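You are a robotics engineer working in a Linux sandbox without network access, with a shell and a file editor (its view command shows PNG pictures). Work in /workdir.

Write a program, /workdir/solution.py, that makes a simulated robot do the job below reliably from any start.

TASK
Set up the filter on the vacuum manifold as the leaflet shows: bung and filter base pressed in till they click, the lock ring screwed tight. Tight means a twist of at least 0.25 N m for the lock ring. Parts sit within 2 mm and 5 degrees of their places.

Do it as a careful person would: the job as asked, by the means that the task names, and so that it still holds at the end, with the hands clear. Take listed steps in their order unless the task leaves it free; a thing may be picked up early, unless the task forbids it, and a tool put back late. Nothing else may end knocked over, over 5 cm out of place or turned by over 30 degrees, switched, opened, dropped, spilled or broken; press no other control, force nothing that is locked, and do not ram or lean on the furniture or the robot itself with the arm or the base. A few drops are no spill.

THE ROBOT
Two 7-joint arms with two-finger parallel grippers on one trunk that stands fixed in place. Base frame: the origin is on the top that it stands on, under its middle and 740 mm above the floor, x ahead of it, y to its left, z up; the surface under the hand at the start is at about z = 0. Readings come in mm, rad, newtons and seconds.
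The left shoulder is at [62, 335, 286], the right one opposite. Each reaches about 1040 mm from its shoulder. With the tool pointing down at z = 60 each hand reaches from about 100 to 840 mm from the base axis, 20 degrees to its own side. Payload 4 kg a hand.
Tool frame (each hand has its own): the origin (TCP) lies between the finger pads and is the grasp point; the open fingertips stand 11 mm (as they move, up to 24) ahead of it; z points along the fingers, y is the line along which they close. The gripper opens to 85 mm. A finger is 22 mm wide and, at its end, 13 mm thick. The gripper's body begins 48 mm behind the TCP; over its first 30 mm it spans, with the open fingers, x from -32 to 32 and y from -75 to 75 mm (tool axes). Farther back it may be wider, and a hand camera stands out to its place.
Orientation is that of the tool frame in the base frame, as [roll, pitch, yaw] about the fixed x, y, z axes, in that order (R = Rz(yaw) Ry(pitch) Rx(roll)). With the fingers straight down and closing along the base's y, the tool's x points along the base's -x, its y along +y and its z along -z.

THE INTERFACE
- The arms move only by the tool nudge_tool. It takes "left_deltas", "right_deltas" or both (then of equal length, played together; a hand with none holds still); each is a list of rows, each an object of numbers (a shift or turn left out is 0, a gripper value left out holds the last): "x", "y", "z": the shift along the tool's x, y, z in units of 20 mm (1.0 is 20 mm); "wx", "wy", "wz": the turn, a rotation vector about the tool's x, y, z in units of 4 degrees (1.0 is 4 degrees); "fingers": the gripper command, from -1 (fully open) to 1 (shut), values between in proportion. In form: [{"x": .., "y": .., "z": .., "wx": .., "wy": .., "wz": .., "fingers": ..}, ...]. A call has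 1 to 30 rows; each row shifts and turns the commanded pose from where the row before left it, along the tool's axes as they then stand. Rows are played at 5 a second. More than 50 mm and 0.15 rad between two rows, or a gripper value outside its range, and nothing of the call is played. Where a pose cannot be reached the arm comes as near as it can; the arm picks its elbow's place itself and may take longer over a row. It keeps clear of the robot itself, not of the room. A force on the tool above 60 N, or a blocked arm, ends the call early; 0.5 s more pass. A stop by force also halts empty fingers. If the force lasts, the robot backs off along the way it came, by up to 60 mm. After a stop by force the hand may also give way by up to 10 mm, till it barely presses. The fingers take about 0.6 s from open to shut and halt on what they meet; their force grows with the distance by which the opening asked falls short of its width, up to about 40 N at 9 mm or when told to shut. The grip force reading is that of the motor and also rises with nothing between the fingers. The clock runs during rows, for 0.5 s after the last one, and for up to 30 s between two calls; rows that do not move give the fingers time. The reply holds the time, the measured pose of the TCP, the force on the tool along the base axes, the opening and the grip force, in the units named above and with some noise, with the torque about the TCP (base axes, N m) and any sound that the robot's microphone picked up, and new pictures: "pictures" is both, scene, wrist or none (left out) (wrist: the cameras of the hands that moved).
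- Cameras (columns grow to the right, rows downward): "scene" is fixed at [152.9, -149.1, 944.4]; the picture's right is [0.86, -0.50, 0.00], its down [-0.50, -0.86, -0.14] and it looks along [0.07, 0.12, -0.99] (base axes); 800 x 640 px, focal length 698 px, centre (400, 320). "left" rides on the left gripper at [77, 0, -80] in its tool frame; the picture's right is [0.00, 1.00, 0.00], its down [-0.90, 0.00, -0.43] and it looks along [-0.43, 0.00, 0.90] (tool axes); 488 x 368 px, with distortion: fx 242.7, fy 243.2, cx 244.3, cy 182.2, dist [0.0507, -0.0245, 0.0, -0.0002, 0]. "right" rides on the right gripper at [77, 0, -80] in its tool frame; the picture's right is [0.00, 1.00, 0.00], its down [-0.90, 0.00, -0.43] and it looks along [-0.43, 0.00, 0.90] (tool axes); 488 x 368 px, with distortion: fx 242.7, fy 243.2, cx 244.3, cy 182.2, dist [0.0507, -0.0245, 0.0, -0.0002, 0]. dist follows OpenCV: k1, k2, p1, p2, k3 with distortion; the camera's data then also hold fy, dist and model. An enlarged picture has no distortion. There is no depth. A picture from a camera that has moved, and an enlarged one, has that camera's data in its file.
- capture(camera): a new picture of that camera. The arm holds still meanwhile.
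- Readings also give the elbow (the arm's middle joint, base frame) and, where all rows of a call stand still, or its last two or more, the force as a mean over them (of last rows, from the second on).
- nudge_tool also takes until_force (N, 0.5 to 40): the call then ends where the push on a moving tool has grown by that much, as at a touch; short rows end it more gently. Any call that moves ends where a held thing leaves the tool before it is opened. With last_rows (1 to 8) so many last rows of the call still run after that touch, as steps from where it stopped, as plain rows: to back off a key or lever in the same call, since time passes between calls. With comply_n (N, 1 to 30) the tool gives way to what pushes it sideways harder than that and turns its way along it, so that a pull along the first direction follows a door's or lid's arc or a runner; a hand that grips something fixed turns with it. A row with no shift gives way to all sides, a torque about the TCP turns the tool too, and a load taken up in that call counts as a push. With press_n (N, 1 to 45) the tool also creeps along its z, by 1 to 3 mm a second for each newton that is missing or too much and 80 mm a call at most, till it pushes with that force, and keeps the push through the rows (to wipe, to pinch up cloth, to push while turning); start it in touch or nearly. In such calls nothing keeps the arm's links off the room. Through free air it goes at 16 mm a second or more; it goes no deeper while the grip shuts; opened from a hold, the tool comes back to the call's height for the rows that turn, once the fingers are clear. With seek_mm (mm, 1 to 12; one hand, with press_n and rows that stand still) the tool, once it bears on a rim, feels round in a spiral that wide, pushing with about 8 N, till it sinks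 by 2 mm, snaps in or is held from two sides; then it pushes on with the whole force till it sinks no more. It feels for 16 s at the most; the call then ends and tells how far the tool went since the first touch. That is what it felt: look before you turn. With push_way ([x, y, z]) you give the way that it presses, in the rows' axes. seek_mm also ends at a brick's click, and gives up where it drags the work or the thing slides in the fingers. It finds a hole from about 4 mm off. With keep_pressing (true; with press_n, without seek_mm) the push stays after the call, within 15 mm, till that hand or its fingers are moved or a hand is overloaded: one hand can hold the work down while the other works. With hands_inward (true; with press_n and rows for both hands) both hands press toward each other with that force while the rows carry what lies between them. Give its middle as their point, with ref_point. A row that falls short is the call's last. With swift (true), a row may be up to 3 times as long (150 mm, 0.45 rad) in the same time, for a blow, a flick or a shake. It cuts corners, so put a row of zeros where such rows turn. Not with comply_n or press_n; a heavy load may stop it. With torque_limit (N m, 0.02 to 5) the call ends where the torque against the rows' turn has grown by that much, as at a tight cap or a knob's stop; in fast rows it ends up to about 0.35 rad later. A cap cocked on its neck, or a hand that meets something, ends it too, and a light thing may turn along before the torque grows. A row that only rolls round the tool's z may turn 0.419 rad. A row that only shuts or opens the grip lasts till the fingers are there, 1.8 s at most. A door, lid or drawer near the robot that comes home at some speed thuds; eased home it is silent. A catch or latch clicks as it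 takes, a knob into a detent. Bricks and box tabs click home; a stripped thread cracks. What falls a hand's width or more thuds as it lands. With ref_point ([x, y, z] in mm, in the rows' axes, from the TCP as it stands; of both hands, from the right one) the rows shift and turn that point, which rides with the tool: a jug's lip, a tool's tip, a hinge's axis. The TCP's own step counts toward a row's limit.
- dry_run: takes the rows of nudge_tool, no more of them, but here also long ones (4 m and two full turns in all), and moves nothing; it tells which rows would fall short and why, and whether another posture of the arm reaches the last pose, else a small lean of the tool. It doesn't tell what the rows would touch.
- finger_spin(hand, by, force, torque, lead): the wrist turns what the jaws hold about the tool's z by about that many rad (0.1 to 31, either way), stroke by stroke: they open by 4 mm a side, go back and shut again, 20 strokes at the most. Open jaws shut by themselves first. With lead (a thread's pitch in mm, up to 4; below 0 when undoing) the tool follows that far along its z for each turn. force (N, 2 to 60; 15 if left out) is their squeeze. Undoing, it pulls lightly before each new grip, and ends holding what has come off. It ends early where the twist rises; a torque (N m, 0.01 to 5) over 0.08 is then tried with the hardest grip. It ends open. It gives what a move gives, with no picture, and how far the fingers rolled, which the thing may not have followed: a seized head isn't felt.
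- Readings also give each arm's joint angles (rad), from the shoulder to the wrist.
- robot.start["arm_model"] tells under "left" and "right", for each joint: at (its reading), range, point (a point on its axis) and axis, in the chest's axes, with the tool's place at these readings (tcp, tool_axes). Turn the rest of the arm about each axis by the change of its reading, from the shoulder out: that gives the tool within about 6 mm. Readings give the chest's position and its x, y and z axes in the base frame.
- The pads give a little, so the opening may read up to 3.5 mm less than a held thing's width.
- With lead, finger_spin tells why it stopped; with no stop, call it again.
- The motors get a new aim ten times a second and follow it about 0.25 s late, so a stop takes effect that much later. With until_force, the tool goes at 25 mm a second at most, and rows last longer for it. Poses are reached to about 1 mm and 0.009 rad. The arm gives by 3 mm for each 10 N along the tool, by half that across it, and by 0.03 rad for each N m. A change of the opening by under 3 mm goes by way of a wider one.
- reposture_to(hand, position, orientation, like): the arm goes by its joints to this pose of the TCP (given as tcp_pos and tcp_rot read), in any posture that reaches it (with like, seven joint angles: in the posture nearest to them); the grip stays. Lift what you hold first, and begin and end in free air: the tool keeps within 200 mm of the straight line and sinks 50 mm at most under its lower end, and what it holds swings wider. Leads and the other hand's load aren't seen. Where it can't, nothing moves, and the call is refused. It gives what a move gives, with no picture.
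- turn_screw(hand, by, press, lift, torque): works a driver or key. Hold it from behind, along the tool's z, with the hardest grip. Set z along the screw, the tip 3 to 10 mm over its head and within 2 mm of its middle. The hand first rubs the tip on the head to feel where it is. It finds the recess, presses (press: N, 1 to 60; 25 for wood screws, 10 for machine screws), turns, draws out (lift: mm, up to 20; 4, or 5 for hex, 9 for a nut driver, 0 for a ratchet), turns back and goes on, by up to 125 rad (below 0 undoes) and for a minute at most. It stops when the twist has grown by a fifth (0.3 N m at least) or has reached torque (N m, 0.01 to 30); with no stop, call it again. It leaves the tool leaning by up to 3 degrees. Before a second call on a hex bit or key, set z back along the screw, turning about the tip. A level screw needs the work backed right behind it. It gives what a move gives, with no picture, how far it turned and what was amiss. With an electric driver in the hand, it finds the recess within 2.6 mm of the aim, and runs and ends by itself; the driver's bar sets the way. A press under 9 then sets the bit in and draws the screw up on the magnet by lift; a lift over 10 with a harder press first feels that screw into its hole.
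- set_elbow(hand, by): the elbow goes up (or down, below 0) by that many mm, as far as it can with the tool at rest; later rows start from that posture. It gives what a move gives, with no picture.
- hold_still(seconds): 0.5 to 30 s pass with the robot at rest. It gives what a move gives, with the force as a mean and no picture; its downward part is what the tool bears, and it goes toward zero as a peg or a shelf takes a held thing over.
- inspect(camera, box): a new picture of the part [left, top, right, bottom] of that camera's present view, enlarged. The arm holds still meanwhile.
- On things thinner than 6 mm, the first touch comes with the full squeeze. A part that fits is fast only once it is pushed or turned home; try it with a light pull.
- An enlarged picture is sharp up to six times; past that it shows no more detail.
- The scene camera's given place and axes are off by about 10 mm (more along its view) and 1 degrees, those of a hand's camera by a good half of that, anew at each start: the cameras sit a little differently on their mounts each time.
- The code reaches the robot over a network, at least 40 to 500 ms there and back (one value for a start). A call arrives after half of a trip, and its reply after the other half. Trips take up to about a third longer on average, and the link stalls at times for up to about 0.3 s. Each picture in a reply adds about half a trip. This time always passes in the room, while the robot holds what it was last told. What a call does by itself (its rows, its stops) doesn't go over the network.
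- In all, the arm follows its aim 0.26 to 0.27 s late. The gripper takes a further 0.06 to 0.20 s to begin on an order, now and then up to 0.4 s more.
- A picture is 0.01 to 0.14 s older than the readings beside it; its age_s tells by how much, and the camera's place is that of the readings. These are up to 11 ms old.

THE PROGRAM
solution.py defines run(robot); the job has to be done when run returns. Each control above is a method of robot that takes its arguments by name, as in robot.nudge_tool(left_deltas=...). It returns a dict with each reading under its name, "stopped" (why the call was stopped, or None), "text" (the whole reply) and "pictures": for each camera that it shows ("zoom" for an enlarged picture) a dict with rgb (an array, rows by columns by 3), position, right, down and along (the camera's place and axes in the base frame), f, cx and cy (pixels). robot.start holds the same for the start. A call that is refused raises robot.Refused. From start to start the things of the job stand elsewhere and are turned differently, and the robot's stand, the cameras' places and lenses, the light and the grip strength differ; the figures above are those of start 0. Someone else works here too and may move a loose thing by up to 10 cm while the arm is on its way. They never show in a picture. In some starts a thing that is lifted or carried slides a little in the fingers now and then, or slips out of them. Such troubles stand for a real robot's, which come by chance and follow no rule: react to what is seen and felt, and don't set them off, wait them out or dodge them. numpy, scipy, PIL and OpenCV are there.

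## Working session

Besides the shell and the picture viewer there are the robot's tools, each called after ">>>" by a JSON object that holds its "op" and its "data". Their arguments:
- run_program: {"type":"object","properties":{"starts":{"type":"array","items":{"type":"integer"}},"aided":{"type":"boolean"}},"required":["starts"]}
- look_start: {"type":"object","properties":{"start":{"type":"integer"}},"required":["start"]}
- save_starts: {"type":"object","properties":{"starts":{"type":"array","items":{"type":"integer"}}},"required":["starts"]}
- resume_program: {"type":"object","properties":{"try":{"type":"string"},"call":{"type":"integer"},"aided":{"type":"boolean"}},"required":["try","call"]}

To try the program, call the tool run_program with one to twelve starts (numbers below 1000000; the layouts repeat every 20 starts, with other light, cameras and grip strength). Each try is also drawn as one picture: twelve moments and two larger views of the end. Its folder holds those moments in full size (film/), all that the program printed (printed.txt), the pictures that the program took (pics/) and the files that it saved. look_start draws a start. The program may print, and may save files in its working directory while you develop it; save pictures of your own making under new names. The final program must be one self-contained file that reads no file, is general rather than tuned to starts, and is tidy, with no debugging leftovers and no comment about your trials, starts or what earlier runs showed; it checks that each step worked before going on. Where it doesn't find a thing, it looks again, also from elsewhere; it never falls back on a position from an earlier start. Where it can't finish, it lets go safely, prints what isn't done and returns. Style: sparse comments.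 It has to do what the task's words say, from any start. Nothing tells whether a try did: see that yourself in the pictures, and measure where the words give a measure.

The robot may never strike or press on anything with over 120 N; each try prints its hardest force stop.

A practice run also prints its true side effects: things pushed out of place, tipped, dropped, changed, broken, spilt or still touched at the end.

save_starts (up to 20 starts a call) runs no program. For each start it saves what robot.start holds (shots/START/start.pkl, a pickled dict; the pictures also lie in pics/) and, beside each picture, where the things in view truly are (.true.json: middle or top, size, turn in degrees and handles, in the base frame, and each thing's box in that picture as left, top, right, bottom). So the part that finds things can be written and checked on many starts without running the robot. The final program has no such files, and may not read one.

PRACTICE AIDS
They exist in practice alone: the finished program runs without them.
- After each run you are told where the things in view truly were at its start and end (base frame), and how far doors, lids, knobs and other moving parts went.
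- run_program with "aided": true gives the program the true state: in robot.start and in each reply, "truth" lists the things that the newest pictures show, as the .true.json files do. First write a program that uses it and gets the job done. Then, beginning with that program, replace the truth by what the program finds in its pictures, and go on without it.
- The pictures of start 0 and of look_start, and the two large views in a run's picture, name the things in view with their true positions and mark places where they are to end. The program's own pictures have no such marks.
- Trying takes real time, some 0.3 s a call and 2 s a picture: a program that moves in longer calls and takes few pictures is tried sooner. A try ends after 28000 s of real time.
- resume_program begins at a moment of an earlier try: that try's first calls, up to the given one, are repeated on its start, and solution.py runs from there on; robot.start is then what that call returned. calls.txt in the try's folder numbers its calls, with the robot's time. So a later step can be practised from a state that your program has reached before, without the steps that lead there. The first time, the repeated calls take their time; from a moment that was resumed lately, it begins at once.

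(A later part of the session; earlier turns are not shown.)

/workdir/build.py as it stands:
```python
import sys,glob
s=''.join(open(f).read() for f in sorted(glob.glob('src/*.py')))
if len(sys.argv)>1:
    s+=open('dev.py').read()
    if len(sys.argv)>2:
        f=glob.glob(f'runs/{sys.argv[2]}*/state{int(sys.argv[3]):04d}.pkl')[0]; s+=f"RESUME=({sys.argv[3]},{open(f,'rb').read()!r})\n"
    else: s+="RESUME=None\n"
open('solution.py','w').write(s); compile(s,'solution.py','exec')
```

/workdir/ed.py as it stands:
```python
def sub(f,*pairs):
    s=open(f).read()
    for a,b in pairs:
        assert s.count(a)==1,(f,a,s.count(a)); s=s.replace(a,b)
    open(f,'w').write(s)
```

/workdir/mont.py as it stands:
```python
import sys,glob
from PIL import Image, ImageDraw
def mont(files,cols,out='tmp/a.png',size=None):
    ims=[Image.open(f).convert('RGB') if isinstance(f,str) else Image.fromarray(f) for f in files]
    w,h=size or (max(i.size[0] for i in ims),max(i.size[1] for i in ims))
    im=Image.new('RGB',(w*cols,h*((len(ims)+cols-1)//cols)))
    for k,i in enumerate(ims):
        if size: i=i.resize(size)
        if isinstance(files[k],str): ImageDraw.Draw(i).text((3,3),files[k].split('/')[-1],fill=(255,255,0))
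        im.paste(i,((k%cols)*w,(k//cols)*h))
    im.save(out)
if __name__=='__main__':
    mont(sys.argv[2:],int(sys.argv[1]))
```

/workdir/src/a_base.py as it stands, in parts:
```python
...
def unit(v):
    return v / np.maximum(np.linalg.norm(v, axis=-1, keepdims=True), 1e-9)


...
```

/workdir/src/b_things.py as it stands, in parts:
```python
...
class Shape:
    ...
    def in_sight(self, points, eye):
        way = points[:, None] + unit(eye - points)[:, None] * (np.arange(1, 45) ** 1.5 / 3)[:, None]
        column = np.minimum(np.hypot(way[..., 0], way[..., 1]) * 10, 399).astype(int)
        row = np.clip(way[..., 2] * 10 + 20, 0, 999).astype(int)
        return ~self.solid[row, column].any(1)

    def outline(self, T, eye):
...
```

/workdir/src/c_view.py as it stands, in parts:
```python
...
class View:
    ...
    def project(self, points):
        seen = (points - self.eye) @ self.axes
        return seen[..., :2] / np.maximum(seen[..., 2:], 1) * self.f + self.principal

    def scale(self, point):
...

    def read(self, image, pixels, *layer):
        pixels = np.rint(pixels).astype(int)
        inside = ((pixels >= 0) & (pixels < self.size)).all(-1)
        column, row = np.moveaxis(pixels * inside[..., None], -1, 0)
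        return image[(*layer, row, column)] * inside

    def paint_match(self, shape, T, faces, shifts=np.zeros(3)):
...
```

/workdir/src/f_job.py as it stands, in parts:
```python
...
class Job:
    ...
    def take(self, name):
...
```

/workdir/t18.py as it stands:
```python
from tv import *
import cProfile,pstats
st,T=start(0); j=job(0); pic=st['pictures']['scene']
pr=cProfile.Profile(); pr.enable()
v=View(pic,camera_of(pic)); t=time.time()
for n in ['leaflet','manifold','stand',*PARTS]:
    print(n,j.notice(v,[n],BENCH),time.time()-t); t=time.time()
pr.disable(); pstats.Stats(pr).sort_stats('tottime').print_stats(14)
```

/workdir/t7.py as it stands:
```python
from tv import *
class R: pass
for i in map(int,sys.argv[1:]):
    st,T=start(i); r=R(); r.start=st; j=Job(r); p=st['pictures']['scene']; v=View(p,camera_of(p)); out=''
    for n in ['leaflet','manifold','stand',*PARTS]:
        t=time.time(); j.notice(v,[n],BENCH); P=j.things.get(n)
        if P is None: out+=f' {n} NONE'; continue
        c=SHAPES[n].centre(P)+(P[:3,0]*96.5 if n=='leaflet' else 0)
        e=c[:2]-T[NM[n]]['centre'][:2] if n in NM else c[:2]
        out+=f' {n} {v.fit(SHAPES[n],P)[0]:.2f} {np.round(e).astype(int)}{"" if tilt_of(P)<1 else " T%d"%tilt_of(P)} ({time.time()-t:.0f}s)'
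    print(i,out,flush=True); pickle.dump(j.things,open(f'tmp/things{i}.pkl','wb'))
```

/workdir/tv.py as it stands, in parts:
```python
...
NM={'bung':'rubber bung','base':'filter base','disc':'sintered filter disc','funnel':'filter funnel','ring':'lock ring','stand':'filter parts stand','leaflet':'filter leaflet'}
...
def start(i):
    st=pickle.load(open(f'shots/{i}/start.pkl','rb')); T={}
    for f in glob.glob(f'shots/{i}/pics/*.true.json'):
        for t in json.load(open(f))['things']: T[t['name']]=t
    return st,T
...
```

```bash
cd /workdir && python3 - <<'E'
from ed import sub
sub('src/c_view.py',
('''        seen = (points - self.eye) @ self.axes
        return seen[..., :2] / np.maximum(seen[..., 2:], 1) * self.f + self.principal
''','''        seen = self.axes.T @ points.reshape(-1, 3).T - (self.eye @ self.axes)[:, None]
        pixels = seen[:2] * (self.f / np.maximum(seen[2], 1)) + self.principal[:, None]
        return pixels.T.reshape(*points.shape[:-1], 2)
'''),
('''        pixels = np.rint(pixels).astype(int)
        inside = ((pixels >= 0) & (pixels < self.size)).all(-1)
        column, row = np.moveaxis(pixels * inside[..., None], -1, 0)
        return image[(*layer, row, column)] * inside
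''','''        column, row = (np.rint(pixels[..., k]).astype(np.int32) for k in (0, 1))
        inside = (column >= 0) & (column < self.size[0]) & (row >= 0) & (row < self.size[1])
        return image.take((layer * self.size[1] + row) * self.size[0] + column, mode="clip") * inside
'''),("def read(self, image, pixels, *layer):","def read(self, image, pixels, layer=0):"))
sub('src/b_things.py',
('''        way = points[:, None] + unit(eye - points)[:, None] * (np.arange(1, 45) ** 1.5 / 3)[:, None]
        column = np.minimum(np.hypot(way[..., 0], way[..., 1]) * 10, 399).astype(int)
        row = np.clip(way[..., 2] * 10 + 20, 0, 999).astype(int)
        return ~self.solid[row, column].any(1)
''','''        if not self.solid.any():
            return np.ones(len(points), bool)
        x, y, z = np.float32(points.T[..., None] + unit(eye - points).T[..., None] * np.arange(1, 45) ** 1.5 / 3) * 10
        return ~cv2.remap(self.solid, cv2.magnitude(x, y), z + 20, cv2.INTER_NEAREST).any(1)
'''))
E
OMP_NUM_THREADS=1 python3 t18.py
```

```text
leaflet ['leaflet'] 1.9455623626708984
manifold ['manifold'] 5.7721967697143555
stand ['stand'] 2.632004976272583
bung ['bung'] 0.6924200057983398
base ['base'] 1.2702083587646484
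disc ['disc'] 0.39219164848327637
funnel ['funnel'] 13.344424724578857
ring ['ring'] 0.6061573028564453
         4358554 function calls (4299680 primitive calls) in 27.271 seconds

   Ordered by: internal time
   List reduced from 223 to 14 due to restriction <14>

   ncalls  tottime  percall  cumtime  percall filename:lineno(function)
    38355    4.489    0.000    4.588    0.000 <string>:265(project)
       18    3.656    0.203   26.421    1.468 <string>:329(search)
     7130    2.944    0.000    8.919    0.001 <string>:161(outline)
    19138    2.111    0.000    3.809    0.000 <string>:278(read)
   140728    1.790    0.000    1.790    0.000 {method 'reduce' of 'numpy.ufunc' objects}
    19140    0.964    0.000    0.964    0.000 {method 'take' of 'numpy.ndarray' objects}
    19590    0.786    0.000    2.894    0.000 <string>:284(<genexpr>)
        1    0.500    0.500    0.615    0.615 <string>:246(__init__)
    57414    0.427    0.000    0.734    0.000 <string>:279(<genexpr>)
    80477    0.361    0.000    0.361    0.000 {method 'astype' of 'numpy.ndarray' objects}
    28602    0.352    0.000    0.352    0.000 <string>:62(carried)
     1022    0.331    0.000    0.331    0.000 {magnitude}
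```

```bash
cd /workdir && OMP_NUM_THREADS=1 python3 t7.py 1 5 && python3 build.py dev
```

```text
1  leaflet 0.90 [-12 -15] (2s) manifold 0.64 [335  58] (4s) stand 0.83 [-15 -11] (2s) bung 0.80 [-14 -10] (1s) base 0.84 [-12  -9] (1s) disc 0.74 [-15 -10] (0s) funnel 0.64 [-12 -13] (1s) ring 0.59 [-13  -9] (2s)
5  leaflet 0.83 [-2 16] (2s) manifold 0.67 [292 101] (5s) stand 0.84 [-2 15] (3s) bung 0.74 [-5 16] (1s) base 0.64 [-4 16] T179 (1s) disc 0.68 [-3 14] (0s) funnel 0.66 [-4 13] (1s) ring 0.86 [-5 15] (1s)
```

>>> {"op": "run_program", "data": {"starts": [20,25,36,26], "aided": true}}

```text
start 20: the program ran to its end; ended at 984 s after 442 calls; force stops 0; side effects: none; picture: runs/036_start20/film.png
truly, at the start (base frame, mm): sintered filter disc middle [395.0, -166.0, 42.0], turned -74.0 degrees; filter funnel middle [373.0, 174.0, 43.0], turned -150.0 degrees; rubber bung middle [423.0, -4.0, 15.0], turned -34.0 degrees; filter base middle [297.0, -256.0, 36.0], turned -77.0 degrees; lock ring middle [219.0, 44.0, 11.0], turned 55.0 degrees; clear case cover middle [422.0, 365.0, 52.0], turned -90.0 degrees; filter leaflet middle [624.0, -30.0, 133.0], turned -90.0 degrees; filter parts stand middle [428.0, -156.0, 19.0], turned -74.0 degrees; test vial middle [295.0, 320.0, 31.0], turned -90.0 degrees; test vial middle [295.0, 390.0, 31.0], turned -90.0 degrees; black vial cap middle [235.0, 320.0, 7.0], turned -90.0 degrees; black vial cap middle [235.0, 390.0, 7.0], turned -90.0 degrees; test vial middle [295.0, 460.0, 31.0], turned -90.0 degrees
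truly, at the end (base frame, mm): sintered filter disc middle [350.0, -30.0, 126.0], turned -92.0 degrees; filter funnel middle [351.0, -30.0, 169.0], turned -167.0 degrees; rubber bung middle [350.0, -30.0, 63.0], turned -126.0 degrees; filter base middle [350.0, -30.0, 90.0], turned -63.0 degrees; lock ring middle [350.0, -30.0, 126.0], turned 44.0 degrees; clear case cover middle [422.0, 365.0, 52.0], turned -90.0 degrees; test vial middle [295.0, 460.0, 31.0], turned -90.0 degrees; test vial middle [295.0, 390.0, 31.0], turned -90.0 degrees; test vial middle [295.0, 320.0, 31.0], turned -90.0 degrees; kit leaflet middle [634.0, 640.0, 133.0], turned -90.0 degrees; black vial cap middle [235.0, 460.0, 7.0], turned -90.0 degrees; black vial cap middle [235.0, 390.0, 7.0], turned -90.0 degrees
Trouble: the disc slipped out of the fingers.
The filter is set up.
sounds ['snap', 'snap', 'pop', 'thud', 'snap', 'pop', 'snap'] calls 442 pics 43 cpu 119 time 983.6

start 25: the program ran to its end; ended at 31 s after 14 calls; force stops 0; side effects: none; picture: runs/036_start25/film.png
truly, at the start (base frame, mm): sintered filter disc middle [171.0, -26.0, 42.0], turned -106.0 degrees; filter funnel middle [152.0, 163.0, 43.0], turned 57.0 degrees; rubber bung middle [425.0, 283.0, 15.0], turned 164.0 degrees; filter base middle [302.0, -65.0, 36.0], turned -156.0 degrees; lock ring middle [286.0, 227.0, 11.0], turned 170.0 degrees; test vial middle [605.0, 470.0, 31.0], turned -135.0 degrees; test vial middle [555.0, 421.0, 31.0], turned -135.0 degrees; black vial cap middle [562.0, 513.0, 7.0], turned -135.0 degrees; black vial cap middle [513.0, 463.0, 7.0], turned -135.0 degrees; test vial middle [506.0, 371.0, 31.0], turned -135.0 degrees; black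 vial cap middle [463.0, 414.0, 7.0], turned -135.0 degrees; filter leaflet middle [462.0, -98.0, 133.0], turned -140.0 degrees; clear case cover middle [627.0, 313.0, 52.0], turned -135.0 degrees; test kit case middle [771.0, 559.0, 16.0], turned -135.0 degrees; filter parts stand middle [204.0, -36.0, 19.0], turned -106.0 degrees
truly, at the end (base frame, mm): sintered filter disc middle [171.0, -26.0, 42.0], turned -106.0 degrees; filter funnel middle [152.0, 163.0, 43.0], turned 57.0 degrees; rubber bung middle [425.0, 283.0, 15.0], turned 164.0 degrees; filter base middle [302.0, -65.0, 36.0], turned -156.0 degrees; lock ring middle [286.0, 227.0, 11.0], turned 170.0 degrees; filter leaflet middle [462.0, -98.0, 133.0], turned -140.0 degrees; test vial middle [506.0, 371.0, 31.0], turned -135.0 degrees; test vial middle [555.0, 421.0, 31.0], turned -135.0 degrees; black vial cap middle [463.0, 414.0, 7.0], turned -135.0 degrees; black vial cap middle [513.0, 463.0, 7.0], turned -135.0 degrees; test vial middle [605.0, 470.0, 31.0], turned -135.0 degrees; clear case cover middle [627.0, 313.0, 52.0], turned -135.0 degrees; black vial cap middle [562.0, 513.0, 7.0], turned -135.0 degrees
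Trouble: the right hand didn't get there (stopped in row 14 (right hand): the arm was blocked (forearm on something outside); the commanded pose is now the measured one).
Trouble: the right hand didn't get there (stopped in row 2 (right hand): the arm was blocked (forearm on something outside); the commanded pose is now the measured one).
Trouble: the right hand didn't get there (stopped in row 2 (right hand): the arm was blocked (forearm on something outside); the commanded pose is now the measured one).
Trouble: the right hand didn't get there (stopped in row 2 (right hand): the arm was blocked (forearm on something outside); the commanded pose is now the measured one).
Trouble: the right hand didn't get there (stopped in row 2 (right hand): the arm was blocked (forearm on something outside); the commanded pose is now the measured one).
Trouble: the right hand didn't get there (stopped in row 2 (right hand): the arm was blocked (forearm on something outside); the commanded pose is now the measured one).
Trouble: the right hand didn't get there (stopped in row 2 (right hand): the arm was blocked (forearm on something outside); the commanded pose is now the measured one).
Trouble: the right hand didn't get there (stopped in row 2 (right hand): the arm was blocked (forearm on something outside); the commanded pose is now the measured one).
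Trouble: the right hand didn't get there (stopped in row 2 (right hand): the arm was blocked (forearm on something outside); the commanded pose is now the measured one).
Trouble: the right hand didn't get there (stopped in row 3 (right hand): the arm was blocked (forearm on something outside); the commanded pose is now the measured one).
Trouble: the right hand didn't get there (stopped in row 2 (right hand): the arm was blocked (forearm on something outside); the commanded pose is now the measured one).
Not done: the bung isn't on; the base isn't on; the disc isn't on; the funnel isn't on; the ring isn't on; the ring isn't tight; the bung or the base isn't clicked in.
sounds [] calls 14 pics 0 cpu 4 time 30.8

start 36: the program ran to its end; ended at 960 s after 421 calls; force stops 0; side effects: none; picture: runs/036_start36/film.png
truly, at the start (base frame, mm): sintered filter disc middle [312.0, -151.0, 42.0], turned -64.0 degrees; filter funnel middle [344.0, 217.0, 43.0], turned -66.0 degrees; rubber bung middle [208.0, 183.0, 15.0], turned -78.0 degrees; filter base middle [246.0, 10.0, 36.0], turned -27.0 degrees; lock ring middle [428.0, 13.0, 11.0], turned 68.0 degrees; filter parts stand middle [343.0, -136.0, 19.0], turned -64.0 degrees; clear case cover middle [422.0, 465.0, 52.0], turned -90.0 degrees; test vial middle [295.0, 420.0, 31.0], turned -90.0 degrees; filter leaflet middle [588.0, 73.0, 133.0], turned -91.0 degrees; black vial cap middle [235.0, 420.0, 7.0], turned -90.0 degrees; test vial middle [295.0, 490.0, 31.0], turned -90.0 degrees; black vial cap middle [235.0, 490.0, 7.0], turned -90.0 degrees; test vial middle [295.0, 560.0, 31.0], turned -90.0 degrees
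truly, at the end (base frame, mm): sintered filter disc middle [350.0, 70.0, 126.0], turned -33.0 degrees; filter funnel middle [351.0, 71.0, 169.0], turned -66.0 degrees; rubber bung middle [350.0, 70.0, 63.0], turned -62.0 degrees; filter base middle [350.0, 70.0, 90.0], turned -41.0 degrees; lock ring middle [350.0, 70.0, 126.0], turned 74.0 degrees; clear case cover middle [422.0, 465.0, 52.0], turned -90.0 degrees; test vial middle [295.0, 420.0, 31.0], turned -90.0 degrees; test vial middle [295.0, 490.0, 31.0], turned -90.0 degrees; test vial middle [295.0, 560.0, 31.0], turned -90.0 degrees; black vial cap middle [235.0, 420.0, 7.0], turned -90.0 degrees
The filter is set up.
sounds ['snap', 'snap', 'pop', 'snap'] calls 421 pics 40 cpu 102 time 959.6

start 26: the program ran to its end; ended at 1207 s after 559 calls; force stops 0; side effects: mf funnel is still touched; picture: runs/036_start26/film.png
truly, at the start (base frame, mm): sintered filter disc middle [203.0, -233.0, 42.0], turned -72.0 degrees; filter funnel middle [54.0, 109.0, 43.0], turned -128.0 degrees; rubber bung middle [262.0, 192.0, 15.0], turned -25.0 degrees; filter base middle [347.0, -103.0, 36.0], turned 136.0 degrees; lock ring middle [346.0, 44.0, 11.0], turned 25.0 degrees; filter leaflet middle [514.0, 8.0, 133.0], turned -89.0 degrees; clear case cover middle [322.0, 365.0, 52.0], turned -90.0 degrees; filter parts stand middle [236.0, -222.0, 19.0], turned -72.0 degrees
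truly, at the end (base frame, mm): sintered filter disc middle [400.0, 121.0, 78.0], turned -26.0 degrees; filter funnel middle [400.0, 119.0, 121.0], turned -116.0 degrees; rubber bung middle [400.0, 121.0, 15.0], turned 21.0 degrees; filter base middle [400.0, 121.0, 42.0], turned -178.0 degrees; lock ring middle [400.0, 121.0, 87.0], turned 42.0 degrees; filter leaflet middle [514.0, 8.0, 133.0], turned -89.0 degrees; clear case cover middle [322.0, 365.0, 52.0], turned -90.0 degrees; filter parts stand middle [236.0, -222.0, 19.0], turned -72.0 degrees
Trouble: there is no free way for the hand.
Trouble: the ring doesn't go on.
Trouble: the left hand didn't get there (stopped in row 2 (left hand): the force on the tool changed by as much as was asked; the commanded pose now lies on the row's line, as far along as the tool got).
Trouble: the left hand didn't get there (stopped in row 2 (left hand): the force on the tool changed by as much as was asked; the commanded pose now lies on the row's line, as far along as the tool got).
Trouble: the left hand didn't get there (stopped in row 2 (left hand): the force on the tool changed by as much as was asked; the commanded pose now lies on the row's line, as far along as the tool got).
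Trouble: the left hand didn't get there (stopped in row 2 (left hand): the force on the tool changed by as much as was asked; the commanded pose now lies on the row's line, as far along as the tool got).
Trouble: the left hand didn't get there (stopped in row 2 (left hand): the force on the tool changed by as much as was asked; the commanded pose now lies on the row's line, as far along as the tool got).
Trouble: the left hand didn't get there (stopped in row 2 (left hand): the force on the tool changed by as much as was asked; the commanded pose now lies on the row's line, as far along as the tool got).
Trouble: the left hand didn't get there (stopped in row 2 (left hand): the force on the tool changed by as much as was asked; the commanded pose now lies on the row's line, as far along as the tool got).
Trouble: the left hand didn't get there (stopped in row 2 (left hand): the force on the tool changed by as much as was asked; the commanded pose now lies on the row's line, as far along as the tool got).
Trouble: the left hand didn't get there (stopped in row 2 (left hand): the force on the tool changed by as much as was asked; the commanded pose now lies on the row's line, as far along as the tool got).
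Not done: the ring isn't on; the ring isn't tight; the bung or the base isn't clicked in.
sounds ['snap', 'snap', 'pop'] calls 559 pics 52 cpu 149 time 1206.5
```

```bash
cd /workdir && ls -l --time-style=full-iso runs/036_start*/state0000.pkl runs/036_start*/log.txt | awk '{print $7,$9}'; awk '/\] tighten/{f=1} f' runs/036_start36/log.txt | cut -c1-210 | (head -14; echo ...; tail -62)
```

```text
17:52:17.508059069 runs/036_start20/log.txt
17:27:39.980270350 runs/036_start20/state0000.pkl
17:28:01.332008883 runs/036_start25/log.txt
17:27:41.080566301 runs/036_start25/state0000.pkl
17:57:38.280294150 runs/036_start26/log.txt
17:27:41.205794070 runs/036_start26/state0000.pkl
17:51:15.308056925 runs/036_start36/log.txt
17:27:39.183913500 runs/036_start36/state0000.pkl
[212 485s cpu90] tighten
[212 485s cpu92]   plan right [386.  -3. 113.] h116 t72 way [413, 413, 113] from q [-0.84  0.24 -0.73  1.31  0.16  1.65  0.14] 1.7s
[219 505s cpu92]   fingers right 0 -> 46.9 28.6 at [354.7  60.7  89.8] F [0.18 0.19 0.52] 0.0s
[219 505s cpu95]   plan left [375. 139. 184.] h-110 t58 way [414, 'J', 184] from q [ 0.53  0.26  1.13  1.35 -0.23  1.69  0.56] 2.8s
[226 526s cpu95] screw left right
[229 530s cpu95]   fingers left 53 -> 56.5 11.5 at [353.1  79.8 150.6] F [ 0.71 -0.33  0.05] 0.0s
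[230 535s cpu95]    twist 0.04 [-0.02 -0.03  0.02] [ 0.01  0.05 -0.06] [359.  76. 150.] h-146 t58 [-0.1 -0.2  0.8] [ 2.1 -0.2  0.2]
[231 536s cpu95]   fingers left 66 -> 66.0 0.1 at [358.6  75.8 150.2] F [-0.26 -0.04 -0.04] 0.0s
[234 541s cpu95]   fingers left 53 -> 57.4 16.9 at [353.4  78.9 149.7] F [-0.09 -0.13  0.03] 0.0s
[235 547s cpu95]    twist 0.03 [ 0.   -0.02  0.  ] [ 0.06  0.   -0.05] [358.  75. 151.] h-146 t58 [-0.5 -0.4 -0.2] [ 0.7 -0.6  2.3]
[236 548s cpu95]   fingers left 66 -> 66.1 0.0 at [358.1  74.9 150.4] F [-0.03 -0.06 -0.61] 0.0s
[239 554s cpu95]   fingers left 53 -> 57.2 14.1 at [353.   79.5 149.7] F [ 0.53 -0.25  0.38] 0.0s
[240 558s cpu95]    twist 0.04 [-0.15 -0.12  0.02] [ 0.01  0.04 -0.05] [358.  76. 149.] h-146 t58 [ 1.3 -1.2  0. ] [-1.   0.8  0.1]
[241 559s cpu95]   fingers left 66 -> 66.4 0.1 at [356.9  76.1 149.3] F [ 0.2  -0.59  0.18] 0.0s
...
[354 809s cpu96]   fingers left 53 -> 57.8 17.0 at [354.3  79.  142.8] F [-0.5   0.18  0.41] 0.0s
[355 814s cpu96]    twist 0.04 [-0.01 -0.05  0.06] [-0.02  0.07 -0.03] [359.  76. 143.] h-146 t58 [-1.4  1.1  0.5] [2.6 0.6 0. ]
[356 815s cpu96]   fingers left 66 -> 65.6 0.1 at [358.7  75.4 142.7] F [0.03 0.01 0.04] 0.0s
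[359 820s cpu96]   fingers left 53 -> 57.3 13.8 at [353.2  78.6 142.9] F [-0.19  0.3   0.21] 0.0s
[360 825s cpu96]    twist 0.07 [-0.02  0.01  0.05] [ 0.02  0.04 -0.09] [358.  76. 143.] h-146 t58 [-0.2 -0.2  1.4] [1.1 2.3 0.8]
[361 826s cpu96]   fingers left 66 -> 66.8 0.1 at [358.2  75.6 142.6] F [0.04 0.13 0.11] 0.0s
[364 831s cpu96]   fingers left 53 -> 57.2 13.8 at [353.6  79.2 142.6] F [ 0.21 -0.13  0.26] 0.0s
[365 836s cpu96]    twist 0.01 [0.01 0.   0.01] [ 0.03  0.04 -0.01] [358.  76. 142.] h-146 t58 [ 0.8 -0.3  3.2] [ 0.1  1.2 -0.3]
[366 837s cpu96]   fingers left 66 -> 65.5 0.0 at [358.4  75.9 140.9] F [ 0.1  -0.18  0.51] 0.0s
[369 843s cpu96]   fingers left 53 -> 57.4 14.7 at [352.6  79.  141.9] F [ 0.88 -0.16  0.21] 0.0s
[370 848s cpu96]    twist 0.06 [ 0.02 -0.04  0.07] [-0.06 -0.02 -0.04] [358.  75. 143.] h-146 t58 [ 0.8  0.  -0.1] [-1.2 -0.3  3. ]
[371 850s cpu96]   fingers left 66 -> 66.5 0.0 at [357.6  75.4 142.7] F [ 0.34  0.05 -0.59] 0.0s
[374 855s cpu96]   fingers left 53 -> 56.6 11.2 at [353.3  78.8 142.6] F [-0.31  0.43  0.38] 0.0s
[375 860s cpu96]    twist 0.03 [-0.01 -0.02  0.03] [ 0.02  0.01 -0.02] [358.  76. 142.] h-146 t58 [ 0.  -1.2  0.5] [-0.1  0.8 -0.1]
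[376 861s cpu96]   fingers left 66 -> 66.1 0.1 at [357.5  76.5 142. ] F [ 0.21 -0.21 -0.34] 0.0s
[379 866s cpu96]   fingers left 53 -> 57.6 16.6 at [353.7  79.3 142.1] F [-0.35  0.25  0.29] 0.0s
[380 869s cpu96]    ! ['stopped in row 8 (left hand): the torque grew by the amount asked; the commanded pose is now the measured one']
[381 870s cpu96]   fingers left 66 -> 66.2 0.2 at [355.1  79.2 141.6] F [ 0.48  0.08 -0.1 ] 0.0s
[384 875s cpu96]   fingers left 0 -> 56.7 28.0 at [353.5  79.8 141.6] F [0.44 0.59 1.82] 0.0s
[385 876s cpu96]    twist 0.29 [-0.07  0.03  0.29] [ 0.05  0.02 -0.3 ] [354.  80. 142.] h-111 t58 [-0.84  0.78  3.86] [-0.9 -0.6 -0.2]
[386 878s cpu96]    twist 0.33 [-0.01 -0.03  0.34] [ 0.03  0.05 -0.31] [354.  80. 142.] h-112 t58 [-0.36  0.23  3.18] [0.  0.7 0.7]
[387 880s cpu96]    twist 0.28 [-0.02 -0.03  0.32] [ 0.03  0.05 -0.24] [354.  80. 142.] h-112 t58 [-1.12  0.66  3.73] [-0.7  0.3  0.1]
[388 881s cpu96]    twist 0.32 [-0.05  0.01  0.3 ] [ 0.06 -0.03 -0.33] [354.  80. 142.] h-114 t58 [-0.65  0.32  3.75] [ 0.   1.2 -0.8]
[389 883s cpu96]    twist 0.35 [ 0.08 -0.03  0.36] [ 0.03  0.07 -0.35] [355.  80. 141.] h-114 t58 [-0.83  2.44  4.15] [-0.5  0.3  0.7]
[390 884s cpu96]    twist 0.21 [0.03 0.   0.21] [-0.01 -0.04 -0.21] [355.  80. 141.] h-115 t58 [-1.19  0.48  3.73] [-0.2 -0.1  0.1]
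[391 886s cpu96]    twist 0.51 [ 0.01 -0.04  0.51] [-0.01  0.09 -0.51] [355.  80. 141.] h-116 t58 [-0.31  1.81  4.35] [-0.5  0.4  0.5]
[392 887s cpu96]    twist 0.56 [-0.09  0.    0.55] [ 0.1   0.06 -0.56] [355.  80. 141.] h-116 t58 [0.29 1.67 4.26] [-0.5 -0.7 -0.1]
[392 887s cpu96] back_out left
[393 889s cpu96]   fingers left 72 -> 72.0 0.0 at [355.2  79.9 141.2] F [-0.05  0.02  0.29] 0.0s
[394 892s cpu97]   plan left [430. 440. 410.] h-60 t0 way [410] from q [-0.54  0.83 -0.7   1.85 -0.47  1.09  2.28] 0.5s
[396 898s cpu97]      shift [0. 0. 0.] -> [354.7  61.   89.9] [ 0.47  0.02 -0.03] 
[397 899s cpu97]    ! ["stopped in row 3 (right hand): the force on the tool changed by as much as was asked; the commanded pose now lies on the row's line, as far along as t"]
[397 899s cpu97]      shift [ 0.   0.  -4.5] -> [354.7  61.   89.9] [ 1.5 -0.2  0.3] STOP
[398 901s cpu97]      shift [ 0.26 -0.06 -0.7 ] -> [354.7  61.   89.8] [-0.92 -0.31  2.82] 
[399 902s cpu97]      shift [-0.35 -0.08 -0.7 ] -> [354.7  61.   89.8] [-0.2  -0.4   4.55] 
[400 904s cpu97]      shift [-0.17 -0.11 -0.7 ] -> [354.7  61.   89.8] [-0.02 -0.38  4.82] 
[401 905s cpu97]      shift [-0.12 -0.1  -0.7 ] -> [354.7  61.   89.8] [ 0.46 -0.67  6.59] 
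[402 907s cpu97]      shift [-0.   -0.17 -0.7 ] -> [354.7  61.   89.8] [ 0.98 -0.86  8.7 ] 
[402 907s cpu97]   sink push 8.7 at [354.7  61.   89.8] over 7.9 F [ 0.98 -0.86  8.7 ] 0.0s
[403 908s cpu97]      shift [0.   0.   2.62] -> [354.7  61.1  89.8] [-0.03 -0.13  4.59] 
[403 908s cpu97] back_out right
[404 910s cpu97]   fingers right 64 -> 64.3 0.0 at [354.7  61.1  89.7] F [-0.05  0.11  0.23] 0.0s
[405 913s cpu98]   plan right [318. 102. 255.] h135 t0 way [255, 255, 255] from q [-0.42  1.31 -0.92  1.78 -0.42  0.79  2.23] 1.4s
[407 919s cpu98]    fit ring 0.48 [350.01  70.08 125.47] moved [ 0.07  0.05 -0.03] tilt 0.2 ([350.0, 70.0, 126.0], 0)
[407 919s cpu98]    fit ring 0.48 [350.01  70.09 125.49] moved [ 0.07  0.05 -2.01] tilt 0.2 ([350.0, 70.0, 126.0], 0)
[407 919s cpu99]    fit ring 0.48 [350.    70.09 125.51] moved [ 0.06  0.06 -3.99] tilt 0.2 ([350.0, 70.0, 126.0], 0)
[407 919s cpu99]   sits ring True [ 0.1   0.03 -0.03] tilt 0.2 2.0s
[407 919s cpu99] === step; stack ['bung', 'base', 'disc', 'funnel', 'ring'] ['snap', 'snap', 'pop']
[407 919s cpu99]   plan right [ 430. -440.  410.] h30 t0 way [410] from q [ 0.7   0.57 -0.56  1.34  0.3   1.32  1.08] 0.6s
[408 926s cpu99] click_bung
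[408 926s cpu101]   plan right [371. -16. 118.] h104 t60 way [118] from q [-0.24  0.17  0.07  1.34 -0.02  1.63  0.83] 2.0s
[414 942s cpu101]    ! ['heard: snap']
[414 942s cpu101]   fingers right 0 -> 32.7 28.8 at [355.7  46.7  80. ] F [-0.63 -0.55  0.26] 0.0s
[415 944s cpu101]      shift [0. 0. 3.] -> [355.7  46.7  80.1] [-2.65  0.66 -8.81] 
[416 946s cpu101]      shift [ 0.   0.  -2.6] -> [355.7  46.7  80.1] [-0.86 -1.08 -6.46] 
[417 948s cpu101]      shift [ 0.45 -0.44 -0.7 ] -> [355.8  46.7  80.1] [-2.15 -0.97 -0.13] 
[417 948s cpu101]   sink push 8.7 at [355.8  46.7  80.1] over 6.1 F [-2.15 -0.97 -0.13] 0.0s
[418 949s cpu101]      shift [-0.64 -0.29  1.74] -> [355.7  46.7  80.2] [-1.77  2.39 -4.76] 
[418 949s cpu101] back_out right
[419 951s cpu101]   fingers right 46 -> 46.1 0.0 at [355.7  46.7  80.1] F [-0.49 -0.04 -0.29] 0.0s
[420 954s cpu101] === step; stack ['bung', 'base', 'disc', 'funnel', 'ring'] ['snap', 'snap', 'pop', 'snap']
[420 954s cpu102]   plan right [ 430. -440.  410.] h60 t0 way [410] from q [-0.18  0.87 -0.44  2.08 -1.16  0.79  2.74] 0.8s
```

```bash
cd /workdir && cat runs/036_start25/log.txt | cut -c1-230 | head -12; grep -v -E "     shift|   fit|   search|adjust" runs/036_start26/log.txt | cut -c1-200 | awk '/take funnel/{f=1} f' | head -60
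```

```text
[0 0s cpu1] === step; stack [] []
[0 0s cpu1]   plan left [430. 440. 410.] h0 t0 way [410, 'J', 410] from q [ 0.1   0.53  0.79  1.33 -0.37  1.43 -2.47] 0.4s
[3 13s cpu1]   plan right [ 430. -440.  410.] h60 t0 way [410] from q [ 0.83  0.37  0.    1.2  -0.    1.57  2.32] 0.3s
[4 17s cpu1]    ! ['the right forearm leant on something, up to 57 N', 'stopped in row 14 (right hand): the arm was blocked (forearm on something outside); the commanded pose is now the measured one']
[4 17s cpu1] === step; stack [] []
[4 17s cpu2]   plan right [ 430. -440.  410.] h60 t0 way [410] from q [ 0.43  0.08  0.33  1.49 -0.04  1.57  1.65] 0.3s
[5 18s cpu2]    ! ['the right forearm leant on something, up to 62 N', 'stopped in row 2 (right hand): the arm was blocked (forearm on something outside); the commanded pose is now the measured one']
[5 18s cpu2] === step; stack [] []
[5 18s cpu2]   plan right [ 430. -440.  410.] h60 t0 way [410] from q [ 0.42  0.08  0.33  1.49 -0.04  1.57  1.62] 0.3s
[6 20s cpu2]    ! ['the right forearm leant on something, up to 61 N', 'stopped in row 2 (right hand): the arm was blocked (forearm on something outside); the commanded pose is now the measured one']
[6 20s cpu2] === step; stack [] []
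[6 20s cpu2]   plan right [ 430. -440.  410.] h60 t0 way [410] from q [ 0.42  0.08  0.33  1.5  -0.04  1.58  1.61] 0.3s
[145 329s cpu91] take funnel
[146 329s cpu94]   noticed ['stand', 'funnel', 'ring']
[146 329s cpu99]   plan right [ 55. 103. 133.] h105 t0 way [411, 'J', 133] from q [-0.92  0.25 -0.84  1.32  0.18  1.64  0.1 ] 4.9s
[146 329s cpu102]   plan right [ 55. 103. 250.] h105 t0 way [411, 'J', 250] from q [-0.92  0.25 -0.84  1.32  0.18  1.64  0.1 ] 3.8s
[150 349s cpu107]   noticed ['stand', 'funnel', 'ring']
[150 349s cpu108]   plan right [ 54. 109. 133.] h105 t0 way [133] from q [ 0.94  0.52 -0.98  1.6   0.44  1.25 -0.17] 1.4s
[157 366s cpu109]   fingers right 0 -> 38.9 39.1 at [ 54.7 109.3  85.5] F [0.   0.03 0.01] 0.0s
[159 369s cpu109] put_on right
[159 369s cpu110]   plan right [250. -30. 260.] h90 t-0 way [260, 260, 260] from q [ 1.    0.64 -0.91  1.72  0.56  1.07 -0.26] 1.5s
[162 375s cpu111]   gauge funnel foot [-0.25 -0.   85.5 ] -> [-0.54 -0.03 88.52] turned 0.3
[173 391s cpu111]   sink push 3.8 at [251.  -30.3 215.4] over 2.4 F [ 0.13 -0.05  2.92] foot-axis [  0.85   0.   126.88] 0.0s
[173 391s cpu111] let_go right
[175 394s cpu111]   fingers right 59 -> 58.6 0.1 at [251.  -30.3 215.5] F [ 0.08 -0.06 -0.19] 0.0s
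[176 395s cpu112]   plan right [238.  13. 257.] h105 t0 way [257] from q [ 0.18  0.3  -1.03  1.82  0.28  1.17  0.27] 0.8s
[178 398s cpu112]   sits funnel True [ 0.29 -0.04  0.73] tilt 0.4 1.3s
[178 398s cpu112] === step; stack ['bung', 'base', 'disc', 'funnel'] ['snap', 'snap', 'pop']
[178 398s cpu113]   plan right [ 430. -440.  410.] h0 t0 way [410] from q [ 0.34  0.42 -1.05  1.72  0.39  1.22  0.35] 0.8s
[179 404s cpu113] take ring
[180 404s cpu115]   noticed ['stand', 'ring']
[180 404s cpu118]   plan left [347.  42.  69.] h15 t0 way [69] from q [-0.13  0.17  0.2   1.34 -0.03  1.64  0.32] 2.9s
[180 404s cpu118]   plan left [347.  42. 250.] h15 t0 way [250] from q [-0.13  0.17  0.2   1.34 -0.03  1.64  0.32] 0.8s
[182 413s cpu121]   noticed ['stand', 'ring']
[182 413s cpu122]   plan left [346.  43.  69.] h15 t0 way [69] from q [ 0.61  0.3  -0.22  1.71  0.07  1.14 -1.11] 0.9s
[189 427s cpu122]   fingers left 0 -> 56.7 38.7 at [346.6  43.4  35.3] F [0.   0.18 0.38] 0.0s
[191 430s cpu122] put_on left
[191 430s cpu124]   plan left [250. -30. 286.] h0 t0 way [286, 286, 286] from q [ 0.66  0.48 -0.17  1.92  0.12  0.75 -1.16] 1.8s
[194 436s cpu124]   gauge ring foot [-0.29 -0.   35.3 ] -> [-0.27 -0.13 35.11] turned 0.3
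[205 464s cpu124]    ! ['stopped in row 9 (left hand): the held thing left the tool; the commanded pose is now the measured one']
[207 467s cpu124]    ! ["stopped in row 3 (left hand): the force on the tool changed by as much as was asked; the commanded pose now lies on the row's line, as far along as th"]
[209 470s cpu125]   sink push 5.1 at [250.2 -30.3 175.7] over 8.6 F [-1.18  0.03  4.65] foot-axis [ -0.21  -0.18 140.59] 0.1s
[229 512s cpu125]   sink push 4.5 at [251.5 -31.2 175.8] over 8.7 F [-0.75  0.54  2.42] foot-axis [  1.41  -1.04 140.69] 0.1s
[249 555s cpu125]   sink push 4.0 at [250.8 -29.2 175.9] over 8.8 F [ 0.1 -0.6  1.6] foot-axis [  0.46   0.99 140.79] 0.1s
[268 596s cpu125]   sink push 4.7 at [250.5 -28.3 175.7] over 8.6 F [-1.31 -0.16  2.39] foot-axis [  0.1    1.68 140.59] 0.1s
[288 639s cpu125]   sink push 5.5 at [250.1 -30.3 176. ] over 8.9 F [0.07 0.17 2.92] foot-axis [  0.01  -0.18 140.89] 0.1s
[307 680s cpu125]   sink push 4.0 at [250.4 -31.3 176.1] over 9.0 F [-0.9  -0.13  2.14] foot-axis [  0.17  -1.25 140.99] 0.1s
[310 688s cpu126]   gauge ring foot [-0.27 -0.13 35.11] -> [-0.27 -0.13 35.11] turned 0.0
[332 730s cpu126]   sink push 4.6 at [250.8 -31.1 175.9] over 8.8 F [-0.7   0.44  2.4 ] foot-axis [  0.64  -1.05 140.79] 0.1s
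[352 773s cpu126]   sink push 4.8 at [250.6 -29.8 176. ] over 8.9 F [-0.12  0.06  2.29] foot-axis [  0.33   0.43 140.89] 0.1s
[370 813s cpu127]   sink push 4.0 at [252.3 -29.  176.6] over 9.5 F [-1.   -0.48  1.81] foot-axis [  2.11   0.98 141.49] 0.1s
[390 856s cpu127]   sink push 4.8 at [250.6 -28.7 176.3] over 9.2 F [0.32 0.24 2.37] foot-axis [  0.44   1.35 141.19] 0.1s
[408 896s cpu127]   sink push 4.0 at [249.6 -28.6 176.4] over 9.3 F [ 0.   -0.57  1.77] foot-axis [ -0.66   1.52 141.29] 0.1s
[428 939s cpu127]   sink push 4.7 at [249.8 -28.9 176.3] over 9.2 F [-0.21  0.48  2.64] foot-axis [ -0.47   1.29 141.19] 0.1s
[431 946s cpu128]   gauge ring foot [-0.27 -0.13 35.11] -> [-0.27 -0.13 35.11] turned 0.0
[453 989s cpu128]   sink push 5.2 at [249.5 -30.6 176.4] over 9.3 F [-0.03  0.29  2.72] foot-axis [ -0.66  -0.58 141.29] 0.1s
[473 1032s cpu128]   sink push 4.6 at [249.  -31.6 176.6] over 9.5 F [0.7  0.92 2.42] foot-axis [ -1.09  -1.48 141.49] 0.1s
[492 1073s cpu128]   sink push 4.5 at [250.3 -31.4 176.7] over 9.6 F [-0.27 -0.05  2.46] foot-axis [  0.35  -1.24 141.59] 0.1s
[512 1116s cpu128]   sink push 5.2 at [250.5 -31.  176.7] over 9.6 F [-0.08  0.35  2.7 ] foot-axis [  0.41  -0.95 141.59] 0.1s
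[531 1158s cpu129]   sink push 5.1 at [251.  -30.8 176.6] over 9.5 F [-0.13  0.46  2.85] foot-axis [  0.84  -0.68 141.49] 0.1s
[532 1163s cpu129] FAILED in put_on the ring doesn't go on
[532 1163s cpu129] === step; stack ['bung', 'base', 'disc', 'funnel'] ['snap', 'snap', 'pop']
[532 1163s cpu129] put_down left
[533 1163s cpu129]   gauge ring foot [-0.27 -0.13 35.11] -> [-0.27 -0.13 35.11] turned 0.0
[533 1163s cpu132]   plan left [400. 120. 125.] h30 t0 way [292, 292, 125] from q [ 0.83  0.32 -0.34  1.71  0.12  1.13 -1.21] 2.8s
[535 1172s cpu132]    ! ["stopped in row 2 (left hand): the force on the tool changed by as much as was asked; the commanded pose now lies on the row's line, as far along as th"]
[535 1172s cpu132] FAILED in put_down the left hand didn't get there (stopped in row 2 (left hand): the force on the tool changed by as much as was asked; the commanded pose now lies on the row's line
[535 1172s cpu132] === step; stack ['bung', 'base', 'disc', 'funnel'] ['snap', 'snap', 'pop']
[535 1172s cpu132] put_down left
[536 1172s cpu133]   gauge ring foot [-0.27 -0.13 35.11] -> [-0.27 -0.13 35.11] turned 0.0
[536 1172s cpu134]   plan left [400. 120. 125.] h30 t0 way [125] from q [ 0.5   0.45 -0.09  1.93  0.07  0.76 -1.15] 1.3s
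[538 1176s cpu134]    ! ["stopped in row 2 (left hand): the force on the tool changed by as much as was asked; the commanded pose now lies on the row's line, as far along as th"]
```

View /workdir/runs/036_start25/film.png

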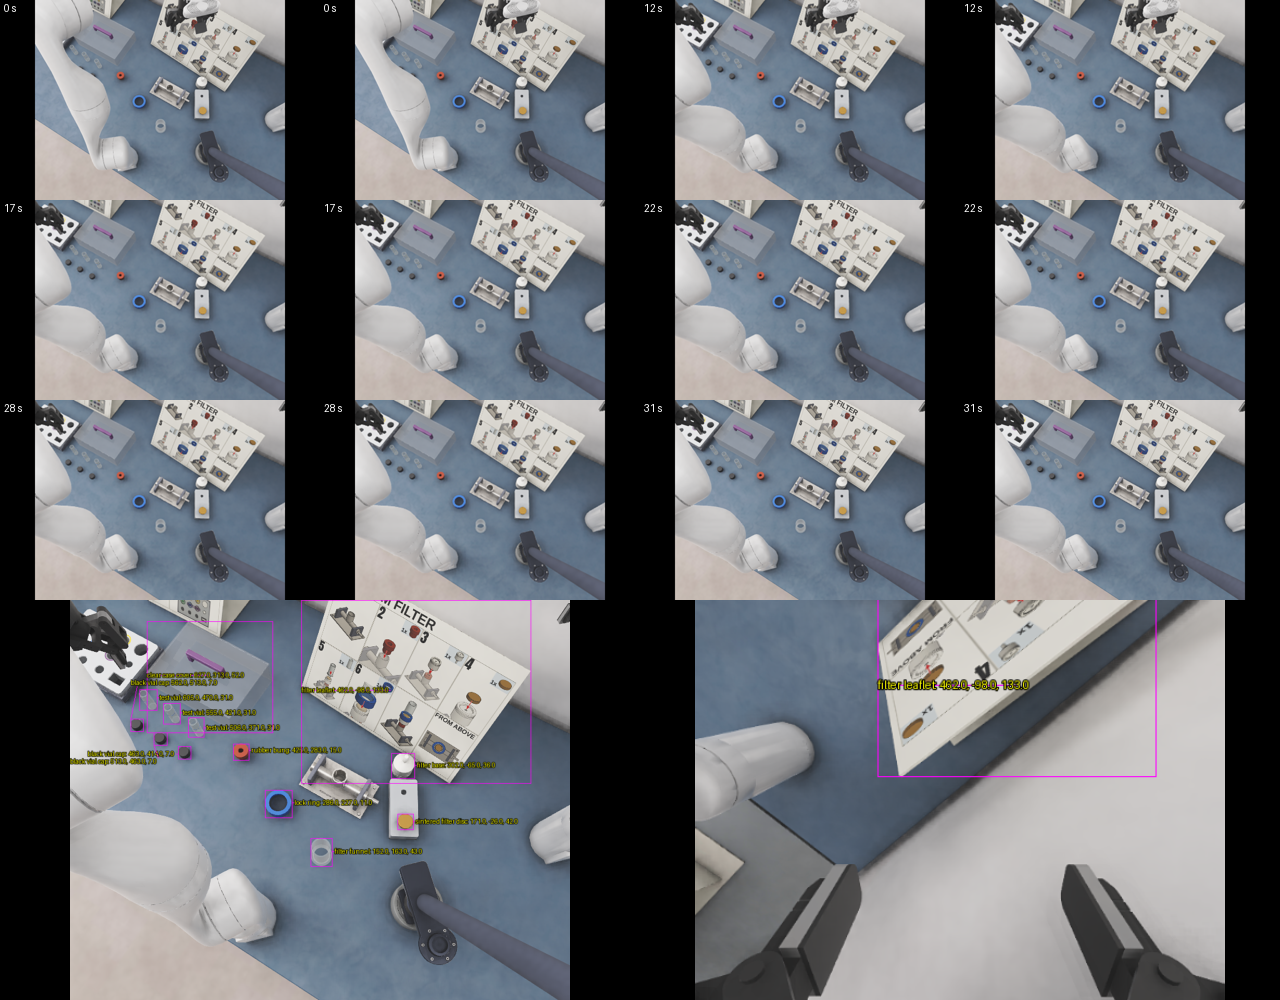

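```bash
cd /workdir && ls runs/036_start25/film; python3 - <<'E'
from tv import *
for i in range(20):
    st,T=start(i); L=T[NM['leaflet']]
    print(i,'leaflet',L['centre'],L['yaw'],'L',np.round(st['left_tcp_pos']),np.round(st['left_elbow']),'R',np.round(st['right_tcp_pos']),np.round(st['right_elbow']))
print({k:(v['centre'],v.get('size')) for k,v in start(5)[1].items()})
E
python3 mont.py 3 shots/5/pics/*scene.png shots/5/pics/*left.png shots/5/pics/*right.png; cat runs/036_start25/calls.txt | head -5
```

```text
00_0s.png
01_0s.png
02_12s.png
03_12s.png
04_17s.png
05_17s.png
06_22s.png
07_22s.png
08_28s.png
09_28s.png
10_31s.png
11_31s.png
0 leaflet [624.0, -30.0, 133.0] -90.0 L [369.  72. 336.] [157. 301. 694.] R [ 380. -259.  349.] [ 174. -498.  656.]
1 leaflet [575.0, -10.0, 133.0] -82.0 L [492. 312. 270.] [253. 516. 614.] R [ 504. -203.  289.] [ 263. -404.  645.]
2 leaflet [612.0, -15.0, 133.0] -91.0 L [436. 146. 300.] [202. 341. 678.] R [ 422. -183.  321.] [ 185. -382.  684.]
3 leaflet [583.0, 88.0, 133.0] -92.0 L [414. 200. 363.] [196. 426. 670.] R [ 437. -144.  292.] [ 200. -335.  680.]
4 leaflet [563.0, 139.0, 133.0] -92.0 L [448. 308. 353.] [198. 501. 642.] R [374. -45. 296.] [ 160. -261.  690.]
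5 leaflet [462.0, -98.0, 133.0] -140.0 L [487. 595. 272.] [263. 384. 650.] R [374.  41. 292.] [ 182. -198.  667.]
6 leaflet [514.0, 8.0, 133.0] -89.0 L [424. 178. 308.] [168. 341. 693.] R [ 426. -174.  351.] [ 184. -372.  686.]
7 leaflet [620.0, 22.0, 133.0] -92.0 L [412. 204. 294.] [145. 335. 698.] R [365. -92. 365.] [ 134. -305.  697.]
8 leaflet [598.0, -28.0, 133.0] -85.0 L [421. 185. 337.] [149. 331. 700.] R [ 438. -139.  332.] [ 199. -335.  686.]
9 leaflet [563.0, -110.0, 133.0] -91.0 L [439. 137. 328.] [200. 338. 681.] R [ 422. -183.  371.] [ 179. -381.  684.]
10 leaflet [605.0, 80.0, 133.0] -91.0 L [515. 321. 265.] [253. 488. 626.] R [364. -94. 337.] [ 136. -305.  697.]
11 leaflet [625.0, -31.0, 133.0] -91.0 L [488. 238. 295.] [264. 457. 632.] R [ 430. -163.  311.] [ 191. -355.  686.]
12 leaflet [623.0, -71.0, 133.0] -90.0 L [368.  79. 355.] [148. 300. 696.] R [ 414. -200.  367.] [ 181. -410.  680.]
13 leaflet [604.0, 95.0, 133.0] -86.0 L [391. 242. 366.] [230. 507. 628.] R [365. -89. 336.] [ 144. -303.  698.]
14 leaflet [624.0, 70.0, 133.0] -90.0 L [414. 199. 301.] [158. 357. 694.] R [ 443. -124.  339.] [ 200. -320.  685.]
15 leaflet [608.0, 17.0, 133.0] -89.0 L [496. 222. 308.] [265. 436. 639.] R [ 433. -155.  285.] [ 200. -346.  683.]
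16 leaflet [588.0, 73.0, 133.0] -91.0 L [481. 252. 338.] [201. 395. 679.] R [363. -98. 372.] [ 126. -304.  701.]
17 leaflet [624.0, 70.0, 133.0] -90.0 L [498. 329. 298.] [215. 205. 654.] R [451. -88. 279.] [ 228. -293.  670.]
18 leaflet [615.0, 5.0, 133.0] -88.0 L [455. 297. 358.] [160. 405. 684.] R [ 440. -132.  345.] [ 194. -330.  682.]
19 leaflet [565.0, -5.0, 133.0] -88.0 L [474. 265. 320.] [238. 476. 640.] R [ 443. -123.  281.] [ 215. -323.  677.]
{'sintered filter disc': ([171.0, -26.0, 42.0], [32.0, 32.0, 8.0]), 'filter funnel': ([152.0, 163.0, 43.0], [46.0, 46.0, 85.0]), 'rubber bung': ([425.0, 283.0, 15.0], [34.0, 34.0, 30.0]), 'filter base': ([302.0, -65.0, 36.0], [47.0, 47.0, 72.0]), 'lock ring': ([286.0, 227.0, 11.0], [58.0, 58.0, 21.0]), 'filter leaflet': ([462.0, -98.0, 133.0], [420.0, 193.0, 265.0]), 'black vial cap': ([463.0, 414.0, 7.0], [26.0, 26.0, 13.0]), 'test vial': ([506.0, 371.0, 31.0], [20.0, 20.0, 62.0]), 'filter parts stand': ([204.0, -36.0, 19.0], [60.0, 130.0, 38.0]), 'clear case cover': ([627.0, 313.0, 52.0], [233.0, 165.0, 103.0]), 'test kit case': ([771.0, 559.0, 16.0], [233.0, 165.0, 32.0])}
1 2.6 s nudge_tool
2 11.6 s reposture_to
3 13.0 s nudge_tool
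4 16.8 s nudge_tool
5 18.1 s nudge_tool
```

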